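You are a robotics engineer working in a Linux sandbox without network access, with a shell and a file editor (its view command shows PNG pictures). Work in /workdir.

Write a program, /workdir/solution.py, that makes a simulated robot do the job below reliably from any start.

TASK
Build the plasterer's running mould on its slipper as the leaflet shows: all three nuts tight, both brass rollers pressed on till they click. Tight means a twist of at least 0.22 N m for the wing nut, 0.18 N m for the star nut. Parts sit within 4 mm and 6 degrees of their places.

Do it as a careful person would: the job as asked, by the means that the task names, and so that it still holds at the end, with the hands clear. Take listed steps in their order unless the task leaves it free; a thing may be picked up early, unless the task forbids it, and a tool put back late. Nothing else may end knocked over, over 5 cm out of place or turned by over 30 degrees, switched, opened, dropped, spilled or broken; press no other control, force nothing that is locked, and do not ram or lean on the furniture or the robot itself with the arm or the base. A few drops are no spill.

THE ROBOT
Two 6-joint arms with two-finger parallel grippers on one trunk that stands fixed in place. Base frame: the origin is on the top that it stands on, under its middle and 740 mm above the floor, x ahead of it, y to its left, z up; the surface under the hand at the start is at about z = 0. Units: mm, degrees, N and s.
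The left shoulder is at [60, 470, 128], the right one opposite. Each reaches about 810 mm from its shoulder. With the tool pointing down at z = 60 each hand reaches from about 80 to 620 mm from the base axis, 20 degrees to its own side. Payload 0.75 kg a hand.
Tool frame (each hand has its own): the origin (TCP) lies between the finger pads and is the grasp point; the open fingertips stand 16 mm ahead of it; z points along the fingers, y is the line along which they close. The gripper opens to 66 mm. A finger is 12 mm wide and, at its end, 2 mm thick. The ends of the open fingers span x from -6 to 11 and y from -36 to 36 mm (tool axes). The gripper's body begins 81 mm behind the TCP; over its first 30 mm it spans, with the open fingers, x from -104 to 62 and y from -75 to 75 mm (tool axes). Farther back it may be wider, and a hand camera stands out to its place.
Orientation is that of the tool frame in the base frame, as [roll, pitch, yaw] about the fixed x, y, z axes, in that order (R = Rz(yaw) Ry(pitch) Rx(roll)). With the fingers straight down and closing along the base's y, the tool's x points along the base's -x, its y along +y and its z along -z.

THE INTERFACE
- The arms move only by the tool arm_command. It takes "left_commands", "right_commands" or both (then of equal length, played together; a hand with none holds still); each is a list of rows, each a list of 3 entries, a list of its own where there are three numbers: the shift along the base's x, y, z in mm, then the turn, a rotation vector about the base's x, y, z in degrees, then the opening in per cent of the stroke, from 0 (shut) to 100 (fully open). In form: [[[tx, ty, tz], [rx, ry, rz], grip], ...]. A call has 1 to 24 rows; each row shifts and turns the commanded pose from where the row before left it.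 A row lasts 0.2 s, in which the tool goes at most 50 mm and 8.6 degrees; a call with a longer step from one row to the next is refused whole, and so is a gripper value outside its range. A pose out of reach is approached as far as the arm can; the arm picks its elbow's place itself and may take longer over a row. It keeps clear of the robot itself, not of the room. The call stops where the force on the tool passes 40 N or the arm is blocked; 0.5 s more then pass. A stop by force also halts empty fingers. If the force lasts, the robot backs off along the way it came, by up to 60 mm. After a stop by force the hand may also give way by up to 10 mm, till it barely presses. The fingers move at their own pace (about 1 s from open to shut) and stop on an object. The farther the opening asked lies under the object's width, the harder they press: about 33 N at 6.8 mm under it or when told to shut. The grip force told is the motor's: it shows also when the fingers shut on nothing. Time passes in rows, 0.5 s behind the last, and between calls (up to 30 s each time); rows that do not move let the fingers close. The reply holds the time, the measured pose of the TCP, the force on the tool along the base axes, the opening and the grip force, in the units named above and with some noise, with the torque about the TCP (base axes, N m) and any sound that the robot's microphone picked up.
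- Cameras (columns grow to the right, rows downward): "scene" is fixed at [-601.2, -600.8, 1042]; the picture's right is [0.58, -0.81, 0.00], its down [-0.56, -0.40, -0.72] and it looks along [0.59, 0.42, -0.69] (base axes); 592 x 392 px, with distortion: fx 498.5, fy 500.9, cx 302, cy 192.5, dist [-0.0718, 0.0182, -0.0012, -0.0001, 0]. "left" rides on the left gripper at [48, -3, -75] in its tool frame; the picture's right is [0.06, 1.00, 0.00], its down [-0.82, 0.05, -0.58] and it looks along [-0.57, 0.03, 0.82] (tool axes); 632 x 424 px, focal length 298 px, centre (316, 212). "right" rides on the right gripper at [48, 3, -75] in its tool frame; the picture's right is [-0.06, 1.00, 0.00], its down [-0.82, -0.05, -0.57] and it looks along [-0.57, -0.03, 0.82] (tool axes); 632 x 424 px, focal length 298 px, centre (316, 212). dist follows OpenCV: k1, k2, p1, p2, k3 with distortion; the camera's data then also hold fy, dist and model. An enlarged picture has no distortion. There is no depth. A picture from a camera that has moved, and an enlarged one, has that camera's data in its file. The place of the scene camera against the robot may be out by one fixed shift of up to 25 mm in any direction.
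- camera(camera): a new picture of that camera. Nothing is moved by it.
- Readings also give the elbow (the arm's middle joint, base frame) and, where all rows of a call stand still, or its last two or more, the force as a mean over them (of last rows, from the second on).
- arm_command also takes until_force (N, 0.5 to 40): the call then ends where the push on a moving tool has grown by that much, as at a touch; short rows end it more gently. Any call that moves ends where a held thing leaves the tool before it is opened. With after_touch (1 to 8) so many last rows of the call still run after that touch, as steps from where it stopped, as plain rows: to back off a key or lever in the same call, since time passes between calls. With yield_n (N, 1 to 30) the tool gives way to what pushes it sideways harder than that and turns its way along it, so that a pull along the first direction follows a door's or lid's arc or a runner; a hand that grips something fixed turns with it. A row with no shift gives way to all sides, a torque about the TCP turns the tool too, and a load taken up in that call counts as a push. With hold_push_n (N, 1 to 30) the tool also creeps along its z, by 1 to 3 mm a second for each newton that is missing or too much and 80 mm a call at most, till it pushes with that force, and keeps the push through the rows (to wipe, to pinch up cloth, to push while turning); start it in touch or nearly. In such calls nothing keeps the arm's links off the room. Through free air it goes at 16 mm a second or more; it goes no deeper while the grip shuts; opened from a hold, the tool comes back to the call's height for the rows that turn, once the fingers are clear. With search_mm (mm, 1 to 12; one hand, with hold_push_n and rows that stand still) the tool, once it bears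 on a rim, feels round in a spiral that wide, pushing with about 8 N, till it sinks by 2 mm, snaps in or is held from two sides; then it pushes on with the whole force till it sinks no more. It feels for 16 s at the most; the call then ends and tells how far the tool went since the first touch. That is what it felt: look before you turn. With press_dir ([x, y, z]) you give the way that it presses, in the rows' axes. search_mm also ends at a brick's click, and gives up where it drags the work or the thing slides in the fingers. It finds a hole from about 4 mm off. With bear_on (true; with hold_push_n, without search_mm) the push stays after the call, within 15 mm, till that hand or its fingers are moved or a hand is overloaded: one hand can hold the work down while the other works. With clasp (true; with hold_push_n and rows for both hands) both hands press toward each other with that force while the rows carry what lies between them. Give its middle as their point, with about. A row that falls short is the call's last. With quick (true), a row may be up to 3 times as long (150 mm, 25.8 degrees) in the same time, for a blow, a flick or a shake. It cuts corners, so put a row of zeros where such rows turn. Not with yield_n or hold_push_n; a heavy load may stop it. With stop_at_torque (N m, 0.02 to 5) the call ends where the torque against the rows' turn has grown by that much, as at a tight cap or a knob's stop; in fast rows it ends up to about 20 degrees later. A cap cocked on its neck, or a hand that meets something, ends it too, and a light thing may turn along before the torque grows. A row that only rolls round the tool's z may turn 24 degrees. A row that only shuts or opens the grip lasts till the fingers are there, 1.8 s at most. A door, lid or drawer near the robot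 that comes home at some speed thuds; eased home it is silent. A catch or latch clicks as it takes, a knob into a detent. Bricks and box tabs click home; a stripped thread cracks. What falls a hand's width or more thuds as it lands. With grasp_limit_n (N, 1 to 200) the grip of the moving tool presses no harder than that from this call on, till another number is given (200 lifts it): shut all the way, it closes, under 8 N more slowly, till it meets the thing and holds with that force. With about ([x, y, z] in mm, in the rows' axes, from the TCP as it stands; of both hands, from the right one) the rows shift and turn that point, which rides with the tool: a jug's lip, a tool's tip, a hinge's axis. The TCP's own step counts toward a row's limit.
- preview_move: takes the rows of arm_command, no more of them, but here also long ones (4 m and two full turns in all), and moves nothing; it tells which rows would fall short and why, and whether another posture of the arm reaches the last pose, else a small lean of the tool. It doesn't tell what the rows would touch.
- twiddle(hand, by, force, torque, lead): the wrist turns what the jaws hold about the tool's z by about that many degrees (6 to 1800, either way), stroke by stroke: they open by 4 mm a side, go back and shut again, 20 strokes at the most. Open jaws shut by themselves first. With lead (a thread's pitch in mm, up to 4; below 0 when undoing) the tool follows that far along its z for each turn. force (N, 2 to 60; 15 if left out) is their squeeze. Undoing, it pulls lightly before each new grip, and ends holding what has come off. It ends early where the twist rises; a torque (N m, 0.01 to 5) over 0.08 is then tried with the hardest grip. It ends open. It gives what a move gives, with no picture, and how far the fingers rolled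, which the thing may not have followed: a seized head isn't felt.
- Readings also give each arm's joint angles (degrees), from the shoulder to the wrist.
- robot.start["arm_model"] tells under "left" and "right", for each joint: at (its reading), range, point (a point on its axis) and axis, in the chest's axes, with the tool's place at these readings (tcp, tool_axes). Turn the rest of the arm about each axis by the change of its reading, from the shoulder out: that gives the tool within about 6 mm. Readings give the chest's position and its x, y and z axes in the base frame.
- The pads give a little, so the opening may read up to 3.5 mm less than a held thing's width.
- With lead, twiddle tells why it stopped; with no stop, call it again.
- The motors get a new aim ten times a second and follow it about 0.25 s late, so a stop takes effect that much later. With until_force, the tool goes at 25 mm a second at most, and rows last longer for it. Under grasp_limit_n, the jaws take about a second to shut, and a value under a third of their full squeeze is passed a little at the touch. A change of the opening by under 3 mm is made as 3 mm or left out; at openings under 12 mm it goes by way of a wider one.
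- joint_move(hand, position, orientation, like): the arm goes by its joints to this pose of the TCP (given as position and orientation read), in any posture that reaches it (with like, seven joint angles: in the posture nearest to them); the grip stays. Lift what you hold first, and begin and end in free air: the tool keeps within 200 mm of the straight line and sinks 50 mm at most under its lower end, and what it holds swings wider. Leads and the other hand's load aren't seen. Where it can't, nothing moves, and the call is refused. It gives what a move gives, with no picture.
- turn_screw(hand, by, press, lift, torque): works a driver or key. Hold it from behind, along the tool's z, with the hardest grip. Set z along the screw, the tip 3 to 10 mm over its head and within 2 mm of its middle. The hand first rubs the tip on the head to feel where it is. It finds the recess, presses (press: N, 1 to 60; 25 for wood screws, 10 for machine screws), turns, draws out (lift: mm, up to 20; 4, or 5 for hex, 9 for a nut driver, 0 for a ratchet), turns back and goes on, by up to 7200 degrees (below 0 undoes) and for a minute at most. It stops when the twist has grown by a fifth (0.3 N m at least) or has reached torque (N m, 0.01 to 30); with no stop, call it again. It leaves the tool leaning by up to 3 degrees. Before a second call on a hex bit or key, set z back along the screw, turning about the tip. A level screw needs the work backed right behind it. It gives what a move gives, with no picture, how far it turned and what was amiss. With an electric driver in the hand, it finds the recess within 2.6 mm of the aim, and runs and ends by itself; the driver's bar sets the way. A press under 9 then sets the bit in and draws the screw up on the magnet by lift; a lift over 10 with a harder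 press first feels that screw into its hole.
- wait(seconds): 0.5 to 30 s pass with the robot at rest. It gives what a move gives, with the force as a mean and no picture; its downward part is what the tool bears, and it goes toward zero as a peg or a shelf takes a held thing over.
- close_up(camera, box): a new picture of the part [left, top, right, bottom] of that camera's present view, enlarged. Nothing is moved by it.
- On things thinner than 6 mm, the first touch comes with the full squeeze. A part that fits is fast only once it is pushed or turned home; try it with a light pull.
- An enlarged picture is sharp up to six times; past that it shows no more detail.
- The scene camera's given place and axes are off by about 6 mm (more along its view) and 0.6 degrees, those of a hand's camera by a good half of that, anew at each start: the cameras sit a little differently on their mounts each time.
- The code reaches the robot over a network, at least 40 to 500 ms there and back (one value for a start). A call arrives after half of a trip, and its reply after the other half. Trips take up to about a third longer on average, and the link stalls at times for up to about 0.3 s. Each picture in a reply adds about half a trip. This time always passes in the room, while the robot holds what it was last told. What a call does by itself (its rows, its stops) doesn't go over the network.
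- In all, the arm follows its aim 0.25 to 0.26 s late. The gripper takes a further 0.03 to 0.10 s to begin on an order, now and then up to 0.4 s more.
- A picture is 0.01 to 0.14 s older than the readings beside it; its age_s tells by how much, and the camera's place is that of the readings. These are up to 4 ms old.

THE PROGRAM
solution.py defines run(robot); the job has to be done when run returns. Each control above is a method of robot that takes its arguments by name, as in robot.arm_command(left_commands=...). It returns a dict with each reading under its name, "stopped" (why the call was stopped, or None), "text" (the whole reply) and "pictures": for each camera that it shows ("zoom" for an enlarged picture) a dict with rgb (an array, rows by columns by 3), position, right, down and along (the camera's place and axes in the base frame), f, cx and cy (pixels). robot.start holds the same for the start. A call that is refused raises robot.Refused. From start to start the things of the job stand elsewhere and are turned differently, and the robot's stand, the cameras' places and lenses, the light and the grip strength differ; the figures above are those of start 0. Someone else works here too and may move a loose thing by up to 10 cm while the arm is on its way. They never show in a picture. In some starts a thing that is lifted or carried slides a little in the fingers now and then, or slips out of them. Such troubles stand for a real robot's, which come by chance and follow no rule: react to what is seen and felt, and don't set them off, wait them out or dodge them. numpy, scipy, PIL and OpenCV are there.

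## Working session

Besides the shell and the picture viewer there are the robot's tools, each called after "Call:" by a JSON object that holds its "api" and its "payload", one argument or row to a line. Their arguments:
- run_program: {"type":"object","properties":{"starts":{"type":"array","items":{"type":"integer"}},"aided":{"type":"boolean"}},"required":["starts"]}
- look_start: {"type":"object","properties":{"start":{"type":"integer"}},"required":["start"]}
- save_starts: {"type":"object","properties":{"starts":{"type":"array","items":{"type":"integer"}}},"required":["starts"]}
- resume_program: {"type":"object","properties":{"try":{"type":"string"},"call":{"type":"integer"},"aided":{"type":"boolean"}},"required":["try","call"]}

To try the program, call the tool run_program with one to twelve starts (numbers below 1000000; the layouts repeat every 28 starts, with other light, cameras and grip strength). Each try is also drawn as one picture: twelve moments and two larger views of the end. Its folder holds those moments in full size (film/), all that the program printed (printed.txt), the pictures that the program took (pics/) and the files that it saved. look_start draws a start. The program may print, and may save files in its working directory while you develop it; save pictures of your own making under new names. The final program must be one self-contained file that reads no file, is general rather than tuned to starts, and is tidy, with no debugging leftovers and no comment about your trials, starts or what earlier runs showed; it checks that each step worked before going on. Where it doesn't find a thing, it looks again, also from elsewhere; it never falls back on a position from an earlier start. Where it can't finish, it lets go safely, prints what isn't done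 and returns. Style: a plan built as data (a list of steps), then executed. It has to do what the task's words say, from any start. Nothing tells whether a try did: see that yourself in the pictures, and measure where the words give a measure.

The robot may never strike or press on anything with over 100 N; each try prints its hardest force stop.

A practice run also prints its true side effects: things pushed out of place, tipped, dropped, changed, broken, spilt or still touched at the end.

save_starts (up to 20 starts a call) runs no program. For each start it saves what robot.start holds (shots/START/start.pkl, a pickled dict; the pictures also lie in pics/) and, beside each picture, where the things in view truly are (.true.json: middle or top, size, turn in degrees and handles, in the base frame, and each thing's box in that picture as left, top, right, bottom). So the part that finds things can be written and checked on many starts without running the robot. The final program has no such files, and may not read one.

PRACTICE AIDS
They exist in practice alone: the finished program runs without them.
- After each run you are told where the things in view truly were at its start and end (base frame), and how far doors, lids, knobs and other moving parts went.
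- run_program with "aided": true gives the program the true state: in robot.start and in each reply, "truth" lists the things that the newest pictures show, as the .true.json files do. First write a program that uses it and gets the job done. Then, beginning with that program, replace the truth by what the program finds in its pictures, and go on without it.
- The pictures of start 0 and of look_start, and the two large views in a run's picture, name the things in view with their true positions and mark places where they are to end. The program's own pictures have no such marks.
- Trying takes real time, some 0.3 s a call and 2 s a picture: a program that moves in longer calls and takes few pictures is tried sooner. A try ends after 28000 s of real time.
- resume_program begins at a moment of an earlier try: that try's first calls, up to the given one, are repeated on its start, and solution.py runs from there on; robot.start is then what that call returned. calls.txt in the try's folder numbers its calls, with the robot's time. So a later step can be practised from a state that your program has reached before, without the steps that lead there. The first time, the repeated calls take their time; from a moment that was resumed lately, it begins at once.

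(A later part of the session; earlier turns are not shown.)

```bash
cd /workdir && cat src/a_geom.py src/b_shapes.py
```

```text
from collections import namedtuple
from itertools import groupby
from operator import itemgetter

import cv2
import numpy as np
from scipy.linalg import block_diag
from scipy.spatial.transform import Rotation

X, Y, Z = np.eye(3)
first = itemgetter(0)


# ---------------------------------------------------------------- geometry

def turn(vector):
    """Rotation matrix of a rotation vector in degrees."""
    return cv2.Rodrigues(np.radians(np.array(vector, float)))[0]


def turn_of(matrix):
    """Rotation vector in degrees of a rotation matrix."""
    return Rotation.from_matrix(matrix).as_rotvec(degrees=True)


def pose(place=(0, 0, 0), axes=None):
    T = np.eye(4)
    T[:3, 3] = place
    if axes is not None:
        T[:3, :3] = axes
    return T


def flat(x, y, z=0.0, heading=0.0):
    """An upright pose."""
    return pose((x, y, z), turn(Z * heading))


def inv(T):
    return pose(-T[:3, :3].T @ T[:3, 3], T[:3, :3].T)


def at(T, points):
    return np.asarray(points, float) @ T[:3, :3].T + T[:3, 3]


def moved(T, shift):
    return pose(T[:3, 3] + shift, T[:3, :3])


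def nudge(step):
    """The pose of six numbers: a shift in mm and a turn in degrees."""
    return pose(step[:3], turn(step[3:]))


def step_of(T):
    return np.r_[T[:3, 3], turn_of(T[:3, :3])]


def blend(A, B, share):
    return pose(A[:3, 3] + share * (B[:3, 3] - A[:3, 3]),
                turn(share * turn_of(B[:3, :3] @ A[:3, :3].T)) @ A[:3, :3])


def norm(v):
    return float(np.linalg.norm(v))


def unit(v):
    return v / np.maximum(np.linalg.norm(v, axis=-1, keepdims=True), 1e-9)


def wrap(angle, period=360.0):
    return (angle + period / 2) % period - period / 2


def bearing(v):
    return float(np.degrees(np.arctan2(v[1], v[0])))


def heading_of(T):
    return bearing(T[:3, 1]) - 90


def tilt_of(T):
    return float(np.degrees(np.arccos(np.clip(abs(T[2, 2]), 0, 1))))


def downward(heading, lean=0.0, roll=0.0):
    """Tool axes with the fingers down and the camera looking along the heading.
    A positive lean swings the fingertips back, towards the camera's side."""
    return turn(Z * heading) @ turn(X * roll) @ turn(Y * (lean + 180))


def twists(T):
    """Base-frame twists (about the origin, in radians) of the six small steps of a frame."""
    R = T[:3, :3]
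    G = np.zeros((6, 6))
    G[:3, :3] = R
    G[3:, 3:] = np.radians(R)
    G[:3, 3:] = np.cross(T[:3, 3], G[3:, 3:].T).T
    return G


# ---------------------------------------------------------------- the arms' kinematics

UPPER_ARM = np.array([60.0, 0.0, 300.0])
FOREARM, HAND_LENGTH = 300.0, 199.7
JOINT_LOW = np.array([-76.4, -98.0, 20.0, -170.0, 8.0, -171.0])
JOINT_HIGH = np.array([76.4, 66.0, 174.0, 170.0, 123.0, 171.0])


def forward(shoulder, q):
    """The tool's pose, and each joint's point and axis."""
    R1 = turn(Z * q[0])
    elbow = shoulder + R1 @ turn(Y * q[1]) @ UPPER_ARM
    R3 = R1 @ turn(Y * (q[1] + q[2] - 90))
    wrist = elbow + R3[:, 0] * FOREARM
    R5 = R3 @ turn(X * q[3]) @ turn(Y * q[4])
    T = pose(wrist + R5[:, 0] * HAND_LENGTH, R5 @ turn(X * q[5]) @ turn(Y * 90))
    points = np.array([shoulder, shoulder, elbow, wrist, wrist, wrist])
    axes = np.array([Z, R1[:, 1], R1[:, 1], R3[:, 0], R5[:, 1], R5[:, 0]])
    return T, points, axes


def inverse(shoulder, T):
    """The joint angles of a tool pose; out of reach, the arm is stretched towards it."""
    w = T[:3, 3] - T[:3, 2] * HAND_LENGTH - shoulder
    swing, far, upper = bearing(w), norm(w), norm(UPPER_ARM)
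    inner = np.degrees(np.arccos(np.clip((upper ** 2 + far ** 2 - FOREARM ** 2) / (2 * upper * far), -1, 1)))
    bend = np.degrees(np.arccos(np.clip((far ** 2 - upper ** 2 - FOREARM ** 2) / (2 * upper * FOREARM), -1, 1)))
    crank = bearing(UPPER_ARM[[2, 0]])
    lift, elbow = bearing((w[2], norm(w[:2]))) - inner - crank, bend + crank
    M = (turn(Z * swing) @ turn(Y * (lift + elbow - 90))).T @ T[:3, :3] @ turn(Y * -90)
    pitch = np.degrees(np.arccos(np.clip(M[0, 0], -1, 1)))
    return np.array([swing, lift, elbow, bearing((-M[2, 0], M[1, 0])), pitch, bearing((M[0, 2], M[0, 1]))])


def joint_room(q):
    """Degrees left to the nearest joint limit."""
    return float(min((q - JOINT_LOW).min(), (JOINT_HIGH - q).min()))


# ---------------------------------------------------------------- the things' shapes

BENCH, WOOD, PALE, STEEL, ZINC, GREEN, BRASS, BLACK, HOLE, ROBOT, PAPER, GLINT = range(12)
BLUNT, SHARP, LIDS = range(3)


class Solid:
    """A convex solid between two rings of corners. It shows no edges, all, or only those of its lids."""

    def __init__(self, low, high, stuff, sharp=SHARP):
        low, high = np.array(low, float), np.array(high, float)
        n = len(low)
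        self.corners = np.vstack([low, high])
        self.stuff, self.sharp = stuff, sharp
        self.middle = self.corners.mean(0)
        self.low, self.high = self.corners.min(0), self.corners.max(0)
        self.radius = np.linalg.norm(self.corners - self.middle, axis=1).max()
        low2, high2 = np.roll(low, -1, 0), np.roll(high, -1, 0)
        normals = unit(np.vstack([np.cross(low, low2).sum(0), np.cross(high, high2).sum(0),
                                  np.cross(high2 - low, high - low2)]))
        spots = np.vstack([low.mean(0), high.mean(0), (low + low2 + high + high2) / 4])
        self.normals = normals * np.sign(((spots - self.middle) * normals).sum(1))[:, None]
        self.offsets = (self.normals * spots).sum(1)
        i = np.arange(n)
        j = (i + 1) % n
        self.ends = np.vstack([np.c_[i, j], np.c_[i + n, j + n], np.c_[j, j + n]])
        self.faces = np.vstack([np.c_[0 * i, i + 2], np.c_[0 * i + 1, i + 2], np.c_[i + 2, j + 2]])
        self.creased = (self.normals[self.faces[:, 0]] * self.normals[self.faces[:, 1]]).sum(1) < 0.6

    def hit(self, eye, rays):
        """How far along each ray it is met (inf where missed), and on which face."""
        towards = rays @ self.normals.T
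        towards[np.abs(towards) < 1e-9] = 1e-9
        t = (self.offsets - self.normals @ eye) / towards
        entering = np.where(towards < 0, t, -np.inf)
        face, near = entering.argmax(1), entering.max(1)
        met = (near < np.where(towards > 0, t, np.inf).min(1)) & (near > 0)
        return np.where(met, near, np.inf), face


def prism(outline, axis, low, high, stuff, sharp=SHARP):
    return Solid(np.insert(np.array(outline, float), axis, low, 1),
                 np.insert(np.array(outline, float), axis, high, 1), stuff, sharp)


def box(xs, ys, zs, stuff, sharp=SHARP):
    return prism([(xs[0], ys[0]), (xs[1], ys[0]), (xs[1], ys[1]), (xs[0], ys[1])], 2, *zs, stuff, sharp)


def post(x, y, zs, radius, stuff, top_radius=None, sides=20, sharp=SHARP):
    a = np.arange(sides) * 2 * np.pi / sides
    ring = np.c_[np.cos(a), np.sin(a), 0 * a] * (1 + 3.3 / sides ** 2)
    return Solid(ring * radius + (x, y, zs[0]), ring * (top_radius or radius) + (x, y, zs[1]), stuff, sharp)


def disc(x, y, z, radius, stuff=HOLE):
    """A patch on a face: a dark hole, or bare metal that glints."""
    return post(x, y, (z - 0.02, z + 0.02), radius, stuff, sharp=LIDS)


def pin(x, y, zs, radius, stuff, chamfer=1.3):
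    neck = zs[1] - chamfer
    return [post(x, y, (zs[0], neck), radius, stuff, sharp=BLUNT),
            post(x, y, (neck, zs[1]), radius, stuff, radius - chamfer, sharp=BLUNT),
            disc(x, y, zs[1], radius - chamfer, GLINT if stuff == STEEL else stuff)]


def profile(levels, back, ys, stuff):
    """A plate with a straight back edge; levels are (z, x) points up its moulded front edge."""
    return [prism([(x0, z0), (back, z0), (back, z1), (x1, z1)], 1, *ys, stuff)
            for (z0, x0), (z1, x1) in zip(levels, levels[1:]) if z1 > z0]


def slipper_shape(L=140, W=58, H=22, mx=25.4, my=9.4, mc=0, sx=42, sy=107, sr=4, sh=53, dy=43.8, dr=4, dh=38, px=-50,
                  py=115, pr=4, ph=34.5):
    solids = [box((-W, W), (-L, L), (0, H), WOOD), box((mc - mx, mc + mx), (-my, my), (H - 0.02, H + 0.02), HOLE, LIDS)]
    for s in (1, -1):
        solids += pin(sx, s * sy, (H, sh), sr, STEEL, 0.95) + pin(sx, s * dy, (H, dh), dr, PALE)
        solids += pin(px, s * py, (H, ph), pr, STEEL)
    return solids


def stock_shape(L=55, T=9, H=124.5, sx=12, sr=3.0, sh=140, tx=25, td=18, a=17.2, b=-36, c=27.5, d=82.3, e=102.3):
    levels = [(0, -L), (a, -L), (a, b), (c, b), (29, -26), (36, -14), (48, -5), (61, -1), (d, 0), (d, -14),
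              (93, -17), (101, -27), (e, -37), (e, -L), (H, -L)]
    return (profile(levels, L, (-T, T), WOOD) + [box((-tx, tx), (-T, T), (2 - td, 0), WOOD), box((2 - tx, tx - 2), (2 - T, T - 2), (-td, 2 - td), WOOD, BLUNT)]
            + pin(sx, 0, (H, sh), sr, STEEL, 0.9))


def template_shape(f=-55, k=26, y0=-12, y1=-9.5, z0=0, H=126, tb=-30, th=149, fx=-4, fy=9, hx=12, hr=4, d=79.7, e=99.5,
                   ft=2.5):
    levels = [(z0, f), (16, f), (16, -40), (26, -40), (28, -28), (34, -17), (46, -8), (60, -4), (d, -3), (d, -17),
              (91, -21), (98, -29), (e, -39), (e, f), (H, f)]
    return (profile(levels, k, (y0, y1), ZINC) + [box((f, tb), (y0, y1), (H, th), ZINC),
            box((fx, k), (y1, fy), (H - ft, H), ZINC), disc(hx, 0, H, hr)])


def brace_shape(L=56, W=14, F=11.6, T=7.9, H=95, U=42.5, a=-15.6, b=3.6, c=68, d=94.9, h1=22.1, h2=-41.1, hr=4.5):
    return [box((-W, W), (-L, L), (0, F), WOOD), box((-T, T), (U, L), (F, H), WOOD),
            prism([(a, F), (b, F), (U, c), (U, d)], 0, -T, T, WOOD), disc(0, h1, F, hr), disc(0, h2, F, hr)]


def washer_shape(r=11.25, h=5, hr=5.0):
    return [post(0, 0, (0, h), r, STEEL, sides=24, sharp=LIDS), disc(0, 0, h, hr, GLINT), disc(0, 0, 0, hr, GLINT)]


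def wing_shape(r=7.94, rb=7.74, h=11.1, hr=4.3, t=1.9, w=21.07, top=22.8, a=12.6, b=19.24, c=18.63, d=13.74, e=21.8, f=0.8, g=11.5, w2=20.87):
    outline = np.array([(6.6, f), (w2, d), (w, c), (b, top), (a, e), (6.6, g)])
    return [post(0, 0, (0, h), rb, STEEL, r, sides=24), disc(0, 0, h, hr, GLINT)] + [
        prism(outline * (s, 1), 0, -t, t, STEEL) for s in (1, -1)]


def star_shape(r=7.5, h=17.4, top=27.5, c=11.25, l=5.75, core=14.35):
    lobes = [post(c * np.cos(a), c * np.sin(a), (h, top), l, BLACK, sides=14) for a in np.radians(np.arange(0, 360, 60))]
    return lobes + [post(0, 0, (0, h), r, BLACK), post(0, 0, (h, top), core, BLACK)]


def roller_shape(r=12, h=15.8, top=17.8, tr=8):
    return [post(0, 0, (0, h), r, BRASS, sides=28), post(0, 0, (h, top), r, BRASS, tr, sides=28)]


def tray_shape(W=60, L=75, H=8, px=-28, py=40, pr=7.5, ph=18, qr=3, qh=24):
    solids = [box((-W, W), (-L, L), (0, H), GREEN)]
    for s in (1, -1):
        solids += [post(px, s * py, (H, ph), pr, GREEN, sharp=BLUNT)] + pin(px, s * py, (ph, qh), qr, STEEL)
    return solids


def socket_shape():
    """The block that the stock stands in, in the stock's frame."""
    return [box((-60, 60), (-30, 30), (-22, 0), GREEN)]


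def hanger_shape():
    """The stand that the template hangs on, in the template's frame."""
    return [box((-30, 50), (-30, 30), (-14, -6), GREEN), box((-60, 32.6), (-22, -6), (-14, -1.5), GREEN),
            box((-4, 26), (-9, 9), (-6, 123.5), GREEN)] + pin(12, 0, (123.5, 133), 2.7, STEEL)


def leaflet_shape():
    return [prism([(-96, 0), (-93, 0), (60, 263), (57, 265)], 1, -210, 210, PAPER),
            prism([(-93, 0), (96, 0), (60, 263)], 1, -205, 205, PAPER, BLUNT)]


def trunk_shape():
    solids = [post(0, 0, (0, 80), 48, ROBOT, sides=12, sharp=BLUNT), post(-8, 0, (80, 700), 28, ROBOT, sides=8, sharp=BLUNT)]
    for y in (470, -470):
        solids += [post(60, y, (0, 14), 104, ROBOT, sides=8, sharp=BLUNT),
                   post(60, y, (14, 150), 58, ROBOT, sides=12, sharp=BLUNT),
                   box((-125, 0), (y - 45, y + 45), (0, 75), ROBOT, BLUNT)]
    return solids


def finger_shape(opening):
    """Both fingers in the tool's frame."""
    solids = []
    for side in (1, -1):
        rings = [[(x, side * (opening / 2 + y), z) for x, y in ((x0, y0), (x1, y0), (x1, y1), (x0, y1))]
                 for x0, x1, y0, y1, z in ((-1.84, 8.15, 0, 1.37, 15.5), (-20.2, 18.35, 5.1, 23.5, -35),
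                                           (-24, 27, 4, 27, -43), (-28, 30, 4, 28, -58), (-22, 22, 4, 24, -78))]
        solids += [Solid(a, b, ROBOT, BLUNT if k else SHARP) for k, (a, b) in enumerate(zip(rings, rings[1:]))]
    return solids


HAND = [box((-30, 30), (-75, 75), (-104, -78), ROBOT, BLUNT), box((28, 63), (-18, 18), (-100, -66), ROBOT, BLUNT),
        prism([(-30, -112), (-72, -92), (-104, -104), (-98, -142), (-30, -140)], 1, -24, 24, ROBOT, BLUNT),
        box((-30, 30), (-30, 30), (-225, -104), ROBOT, BLUNT)]
LINK = [box((-25, 320), (-27, 27), (-27, 27), ROBOT, BLUNT)]


def skin(solids, spacing):
    """Points all over the surfaces of some solids."""
    def divide(a, b):
        return np.linspace(a, b, int(np.linalg.norm(b - a, axis=-1).max() / spacing) + 2)

    points = []
    for solid in solids:
        rings = solid.corners.reshape(2, -1, 3)
        rims = np.concatenate([divide(rings[:, k - 1], rings[:, k])[1:] for k in range(rings.shape[1])])
        middles = rings.mean(1)
        points += [divide(rims[:, 0], rims[:, 1])] + [divide(rims[:, k], 0 * rims[:, k] + middles[k]) for k in (0, 1)]
    points = np.vstack([p.reshape(-1, 3) for p in points])
    return points[np.unique(np.floor(points / (0.5 * spacing)), axis=0, return_index=True)[1]]


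def gaps(points, bodies, within):
    """Each point's distance from the nearest of some (solids, pose) bodies, as far as it is within that much."""
    gap = np.full(len(points), float(within))
    for solids, T in bodies:
        local = (points - T[:3, 3]) @ T[:3, :3]
        low, high = np.array([solid.low for solid in solids]), np.array([solid.high for solid in solids])
        close = np.flatnonzero(((local > low.min(0) - within) & (local < high.max(0) + within)).all(1))
        if not len(close):
            continue
        local = local[close]
        for k in np.flatnonzero(((local.max(0) > low - within) & (local.min(0) < high + within)).all(1)):
            boxed = np.sqrt((np.maximum(np.maximum(low[k] - local, local - high[k]), 0) ** 2).sum(1))
            near = np.flatnonzero(boxed < within)
            if len(near) and solids[k].stuff not in (HOLE, GLINT):
                planes = (local[near] @ solids[k].normals.T - solids[k].offsets).max(1)
                gap[close[near]] = np.minimum(gap[close[near]], np.where(planes > 0, np.maximum(planes, boxed[near]), planes))
    return gap
```

```bash
cd /workdir && cat src/c_sight.py src/d_belief.py
```

```text
# ---------------------------------------------------------------- seeing

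class Picture:
    """A picture with its lens. The camera's axes are right, down and along."""

    def __init__(self, data):
        self.rgb = np.ascontiguousarray(data["rgb"])
        self.f = float(data["f"])
        self.centre = np.array([data["cx"], data["cy"]], float) - 0.5
        self.size = np.array(self.rgb.shape[1::-1])
        axes = Rotation.from_matrix(np.array([data["right"], data["down"], data["along"]]).T).as_matrix()
        self.told = pose(data["position"], axes)
        self.smooth = cv2.GaussianBlur(self.rgb.astype(np.float32), (0, 0), 0.6)

    def project(self, camera, points):
        p = at(inv(camera), points)
        return self.centre + self.f * p[..., :2] / np.maximum(p[..., 2:], 1.0), p[..., 2]

    def rays(self, camera, pixels):
        """Base-frame rays, each one unit deep."""
        d = (np.asarray(pixels, float) - self.centre) / self.f
        return np.concatenate([d, np.ones_like(d[..., :1])], -1) @ camera[:3, :3].T

    def on_level(self, camera, pixels, z):
        rays = self.rays(camera, pixels)
        return camera[:3, 3] + rays * ((z - camera[2, 3]) / np.minimum(rays[..., 2:], -1e-3))

    def holds(self, pixels, margin=0):
        return ((pixels >= margin) & (pixels <= self.size - 1 - margin)).all(-1)


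def sample(image, pixels):
    pixels = pixels.astype(np.float32)
    return cv2.remap(image, pixels[..., 0], pixels[..., 1], cv2.INTER_LINEAR, borderMode=cv2.BORDER_REPLICATE)


def cast(bodies, eye, rays):
    """What each ray meets first among (solids, pose) bodies: depth, body, stuff and face normal."""
    depth = np.full(len(rays), np.inf)
    which = np.full(len(rays), -1)
    stuff = np.full(len(rays), BENCH)
    normal = np.tile(Z, (len(rays), 1))
    for k, (solids, T) in enumerate(bodies):
        local, start = rays @ T[:3, :3], at(inv(T), eye)
        directions = unit(local)
        for solid in solids if len(rays) else ():
            away = solid.middle - start
            slack = away @ away - solid.radius ** 2
            near = np.flatnonzero(directions @ away > np.sqrt(slack)) if slack > 0 else np.arange(len(rays))
            if len(near):
                t, face = solid.hit(start, local[near])
                nearer = t < depth[near] - 1e-4
                near = near[nearer]
                depth[near], which[near], stuff[near] = t[nearer], k, solid.stuff
                normal[near] = solid.normals[face[nearer]] @ T[:3, :3].T
    return depth, which, stuff, normal


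class Outline:
    """Points on the edges that a body should show among others, with the stuffs on their near and far sides."""

    def __init__(self, picture, camera, body, others, spacing=4.0):
        eye, found, (solids, T) = camera[:3, 3], [np.zeros((0, 6))], body
        start = at(inv(T), eye)
        for solid in solids:
            front = (solid.normals @ start > solid.offsets)[solid.faces]
            shown = (front[:, 0] != front[:, 1]) | (front[:, 0] & solid.creased)
            edges = np.flatnonzero(front[:, 0] & (solid.faces[:, 0] < 2) if solid.sharp == LIDS else shown)
            if solid.sharp == BLUNT or not len(edges):
                continue
            ends = at(T, solid.corners)[solid.ends[edges]]
            pixels, depth = picture.project(camera, ends)
            length = np.minimum(np.linalg.norm(pixels[:, 1] - pixels[:, 0], axis=1), 1500) * (depth.max(1) > 15)
            counts = np.diff(np.r_[0, np.floor(np.cumsum(length) / spacing + 0.5)]).astype(int)
            e = np.repeat(np.arange(len(edges)), counts)
            share = (np.arange(len(e)) - np.repeat(np.cumsum(counts) - counts, counts) + 0.5) / counts[e]
            along = ends[e, 1] - ends[e, 0]
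            found.append(np.c_[ends[e, 0] + share[:, None] * along, unit(along)])
        found = np.vstack(found)
        found = found[at(inv(camera), found[:, :3])[:, 2] > 15]
        found = found[picture.holds(picture.project(camera, found[:, :3])[0], 4)]
        points, n = found[:, :3], len(found)
        pixels, depth = picture.project(camera, points)
        tangent = unit(picture.project(camera, points + 0.1 * found[:, 3:6])[0] - pixels)
        across = tangent[:, ::-1] * (1, -1)
        probes = pixels + np.array([0, -0.7, 0.7, -2.5, 2.5, -5, 5])[:, None, None] * across
        far, _, stuff, normal = (a.reshape(7, n, *a.shape[1:]) for a in
                                 cast([body] + others, eye, picture.rays(camera, probes.reshape(-1, 2))))
        plain = (stuff[1] == stuff[3]) & (stuff[2] == stuff[4])
        same = (stuff[1] == stuff[2]) & (((normal[1] * normal[2]).sum(1) > 0.6) | np.isin(stuff[1], (BLACK, BRASS, ROBOT)))
        keep = (far[0] > depth - 0.6) & plain & ~same & ((stuff != ROBOT).all(0) | (solids[0].stuff == ROBOT))
        swap = (far[2] < far[1])[keep, None]
        self.points, self.pixels, self.depth = points[keep], pixels[keep], depth[keep]
        self.across = np.where(swap, -across[keep], across[keep])
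        self.stuff = np.where(swap, stuff[2:0:-1, keep].T, stuff[1:3, keep].T)


# Typical log(red / green), log(blue / green) and log brightness of each stuff.
TINTS = np.array([[0.17, -0.38, 5.1], [0.52, -0.43, 4.5], [0.3, -0.4, 4.9], [0.03, -0.05, 4.8], [0.03, -0.05, 4.5],
                  [-0.2, -0.22, 4.5], [0.35, -1.1, 4.7], [0.05, -0.03, 3.4], [0.2, -0.2, 3.2], [0.05, -0.1, 2.8],
                  [0.04, -0.1, 5.3], [0.03, -0.05, 4.8]])
SURE_SHADE = np.isin(np.arange(len(TINTS)), (BLACK, HOLE, ROBOT))


def tints(rgb):
    logs = np.log(rgb + 8.0)
    return np.stack([logs[..., 0] - logs[..., 1], logs[..., 2] - logs[..., 1], np.log(rgb.mean(-1) + 12.0)], -1)


def edge_merit(near, far, stuff):
    """How well the tints on both sides of an edge (points by trials by 3) suit the stuffs there; 0 to 1.
    A thing's own tint with its shadow beyond suits as well, and steel may mirror any colour."""
    change, expected = far - near, TINTS[stuff[:, 1]] - TINTS[stuff[:, 0]]
    shaded = SURE_SHADE[stuff].any(1)
    colour = expected[:, :2] * ~shaded[:, None]
    size = np.linalg.norm(colour, axis=1)
    hue = (change[..., :2] * unit(colour)[:, None]).sum(-1) / np.clip(0.36 * size, 0.07, 0.2)[:, None]
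    shade = np.where(shaded[:, None], change[..., 2] * np.sign(expected[:, 2:]) / 0.6, np.abs(change[..., 2]) / 0.3)
    share = np.where(size > 0.12, 0.65, 0.0)[:, None]
    likeness = np.exp(-((near[..., :2] - TINTS[stuff[:, :1], :2]) ** 2).sum(-1) / 0.06) * ~shaded[:, None]
    shadow = likeness * np.tanh(-change[..., 2] / 0.4)
    mirror = 0.6 * (stuff[:, :1] == STEEL) * np.tanh(np.abs(change[..., 2]) / 0.5)
    return np.maximum(np.maximum(share * np.tanh(hue) + (1 - share) * np.tanh(shade), shadow), mirror)


def edge_profiles(picture, outline, reach):
    """Merit and steepness at half-pixel steps across each outline point."""
    steps = np.arange(-2 * reach - 5, 2 * reach + 6) / 2
    spots = outline.pixels[:, None] + steps[None, :, None] * outline.across[:, None]
    along = (outline.across[:, ::-1] * (1, -1))[:, None]
    rgb = sum(sample(picture.smooth, spots + k * along) for k in (-1.2, 0, 1.2)) / 3
    tint, colour = tints(rgb), rgb - rgb.mean(2, keepdims=True)
    near, far = np.dstack([tint[:, :-10, :2], tint[:, 2:-8, 2]]), np.dstack([tint[:, 10:, :2], tint[:, 8:-2, 2]])
    slopes = np.dstack([rgb[:, 6:-4] - rgb[:, 4:-6], colour[:, 8:-2] - colour[:, 2:-8]])
    return steps[5:-5], edge_merit(near, far, outline.stuff) * picture.holds(spots[:, 5:-5], 1), np.linalg.norm(slopes, axis=2)


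def find_edges(picture, outline, reach):
    """How far across each outline point its edge lies, in pixels, and how clear that edge is."""
    steps, merit, steep = edge_profiles(picture, outline, reach)
    peak = (steep[:, 1:-1] >= steep[:, :-2]) & (steep[:, 1:-1] > steep[:, 2:])
    rating = merit[:, 1:-1] * peak * np.tanh(steep[:, 1:-1] / 12) * (steep[:, 1:-1] / steep.max(1, keepdims=True).clip(1)) ** 0.3
    best = (rating * (1 - 0.4 * (steps[1:-1] / reach) ** 2)).argmax(1)
    rows = np.arange(len(best))
    a, b, c = (steep[rows, best + k] for k in range(3))
    return steps[best + 1] + 0.25 * (a - c) / np.minimum(a - 2 * b + c, -1e-6).clip(None, -np.abs(a - c) / 2), rating[rows, best]


def pixel_rows(picture, camera, points):
    """How each point's column and row change with each base-frame twist of its body."""
    p = at(inv(camera), points)
    g = (np.eye(3)[:2] - (p[:, :2] / p[:, 2:])[:, :, None] * Z) * (picture.f / p[:, 2, None, None]) @ camera[:3, :3].T
    return np.concatenate([g, np.cross(points[:, None], g)], 2)


def edge_rows(picture, camera, points, across):
    return np.einsum("ni,nij->nj", across, pixel_rows(picture, camera, points))


def seek(picture, outline, spread, rng, tries=1500):
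    """The best match of an outline whose pixels move by spread @ z, for z of unit variance: an annealed search."""
    chosen = rng.permutation(len(outline.pixels))[:220]
    pixels, across, stuff = outline.pixels[chosen, None], outline.across[chosen, None], outline.stuff[chosen]
    _, sizes, ways = np.linalg.svd(spread[chosen].reshape(2 * len(chosen), -1), full_matrices=False)
    sizes = sizes / np.sqrt(len(chosen))
    ways, sizes = ways[sizes > 0.3][:9], sizes[sizes > 0.3][:9]
    if not len(sizes):
        return np.zeros(spread.shape[2])
    basis = spread[chosen] @ ways.T
    z = rng.normal(size=(2 * tries, len(sizes))) * 1.15
    z[0] = 0
    gaps = np.geomspace(max(sizes[0] / 3.5, 2.0), 1.3, 6)
    for gap in gaps:
        tint = tints(cv2.GaussianBlur(picture.smooth, (0, 0), 0.45 * gap))
        spots = pixels + (basis @ z.T).transpose(0, 2, 1)
        merit = edge_merit(sample(tint, spots - gap * across), sample(tint, spots + gap * across), stuff)
        score = np.where(picture.holds(spots), merit, 0.3).mean(0) - 0.004 * (z ** 2).sum(1)
        best = z[np.argsort(-score)[:tries // 25]]
        jitter = np.minimum(0.8 * gap / sizes, 0.7) * rng.uniform(0.15, 1, (tries, 1))
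        z = np.vstack([best, best[rng.integers(len(best), size=tries)] + rng.normal(size=(tries, len(sizes))) * jitter])
    return best[0] @ ways


Match = namedtuple("Match", "step weight pull quality count")


def match(picture, camera, body, others, spread, rng):
    """Fit a body to a picture's edges, by a step from its pose that has the covariance spread beforehand.
    Gives that step, the information (weight and pull) that the edges hold about it, and the share of them that was seen."""
    solids, T = body
    step, root, prior = np.zeros(6), np.linalg.cholesky(spread), np.linalg.inv(spread)

    def outline(spacing):
        return Outline(picture, camera, (solids, T @ nudge(step)), others, spacing)

    edges = outline(6.0)
    if len(edges.points) < 8:
        return None
    scale = picture.f / np.median(edges.depth)
    spacing = np.clip(len(edges.points) / 40, 2.5, 12)
    for share in (1.0, 0.3):
        swing = pixel_rows(picture, camera, edges.points) @ twists(T @ nudge(step)) @ root * share
        if len(swing) >= 8 and np.sqrt((swing ** 2).sum((1, 2)).mean()) > 2.0:
            step = step + share * root @ seek(picture, edges, swing, rng)
            edges = outline(spacing)
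    blur = np.hypot(0.45, 0.12 * scale)
    for reach in (7, 5, 4, 3.5):
        edges = outline(spacing)
        if len(edges.points) < 12:
            return None
        offsets, clear = find_edges(picture, edges, int(np.ceil(reach * blur)))
        rows = edge_rows(picture, camera, edges.points, edges.across) @ twists(T @ nudge(step))
        change = np.zeros(6)
        for width in (0.7 * reach, 0.5 * reach, 0.4 * reach):
            misses = (offsets - rows @ change) / blur
            weights = clear / (1 + (misses / width) ** 2) ** 2 / blur ** 2 * min(1, 40 / len(rows))
            weight = rows.T @ (rows * weights[:, None])
            change = np.linalg.solve(weight + prior, rows.T @ (weights * offsets) - prior @ step)
        step = step + change
    telling = np.where((edges.stuff[:, 0] == edges.stuff[:, 1]) | (edges.stuff == GLINT).any(1), 0.3, 1.0)
    quality = float(np.average((clear > 0.25) & (np.abs(misses) < 2), weights=telling))
    return Match(step, weight, (weight + prior) @ step, quality, telling.sum())


# ---------------------------------------------------------------- what is known

class Belief:
    """One Gaussian estimate of the arms' errors, the cameras' mounts and the things' poses."""

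    def __init__(self):
        self.cov, self.members = np.zeros((0, 0)), []

    def enrol(self, member, spreads):
        self.members.append(member)
        self.cov = block_diag(self.cov, np.diag(np.square(spreads)))
        return slice(len(self.cov) - len(spreads), len(self.cov))

    def between(self, body, frame):
        """How the unknowns move a body against a frame, as steps in the body's own axes."""
        return np.linalg.solve(twists(body.pose), body.rows() - (0 if frame is None else frame.rows()))

    def spread(self, body, frame, play=(0.12, 0.12, 0.12, 0.06, 0.06, 0.06)):
        rows = self.between(body, frame)
        return rows @ self.cov @ rows.T + np.diag(np.square(play))

    def learn(self, body, frame, spread, found):
        """Take in a match of the body against the frame, in rounds, since the step may be a large one."""
        rows = self.between(body, frame)
        play = spread - rows @ self.cov @ rows.T
        step = (spread - play) @ np.linalg.solve(np.eye(6) + found.weight @ spread, found.pull)
        wanted = inv(frame.pose) @ body.pose @ nudge(step)
        miss = step + play @ np.linalg.solve(np.eye(6) + found.weight @ spread, found.pull)
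        for _ in range(3):
            change = self.cov @ rows.T @ np.linalg.solve(rows @ self.cov @ rows.T + play, miss)
            for member in self.members:
                member.correct(change[member.slots])
            rows, miss = self.between(body, frame), step_of(inv(body.pose) @ frame.pose @ wanted)
        lever = self.cov @ rows.T
        self.cov -= lever @ np.linalg.solve(np.eye(6) + found.weight @ (rows @ lever + play), found.weight) @ lever.T
        self.cov = (self.cov + self.cov.T) / 2


class Body:
    """Solids that rest on the bench (no parent), on another body or in a hand."""
    looks = 0

    def __init__(self, belief, name, solids):
        self.belief, self.name, self.solids = belief, name, solids
        self.parent, self.local, self.placed = None, np.eye(4), False
        self.slots = belief.enrol(self, np.zeros(6))

    @property
    def known(self):
        return self.placed and getattr(self.parent, "known", True)

    @property
    def pose(self):
        return self.local if self.parent is None else self.parent.pose @ self.local

    @property
    def shape(self):
        return self.solids, self.pose

    def rows(self):
        rows = np.zeros((6, len(self.belief.cov))) if self.parent is None else self.parent.rows()
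        rows[:, self.slots] += twists(self.pose)
        return rows

    def correct(self, step):
        """Go by a screw motion, and leave the doubt about the pose as it was for the parent."""
        change = pose(turn(step[3:] / 2) @ step[:3], turn(step[3:]))
        self.local = self.local @ change
        carry, cov = np.linalg.solve(twists(change), twists(np.eye(4))), self.belief.cov
        cov[self.slots] = carry @ cov[self.slots]
        cov[:, self.slots] = cov[:, self.slots] @ carry.T

    def put(self, parent, T, spreads, frame=None):
        """Start afresh from this pose, unsure by the spreads along and about a frame's axes."""
        self.parent, self.placed = parent, True
        self.local = T if parent is None else inv(parent.pose) @ T
        self.belief.cov[self.slots] = self.belief.cov[:, self.slots] = 0
        self.loosen(spreads, frame)

    def lose(self):
        """Keep its pose only as a hint of where to look for it."""
        self.put(None, self.pose, np.zeros(6))
        self.placed = False

    def doubt(self, spreads, frame=None):
        """The covariance, in its own axes, of spreads along and about a frame's axes."""
        root = np.diag(np.array(spreads, float))
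        if frame is not None:
            root = np.linalg.solve(twists(self.pose), twists(frame) @ root)
        return root @ root.T

    def loosen(self, spreads, frame=None):
        self.belief.cov[self.slots, self.slots] += self.doubt(spreads, frame)
        self.looks = 0
```

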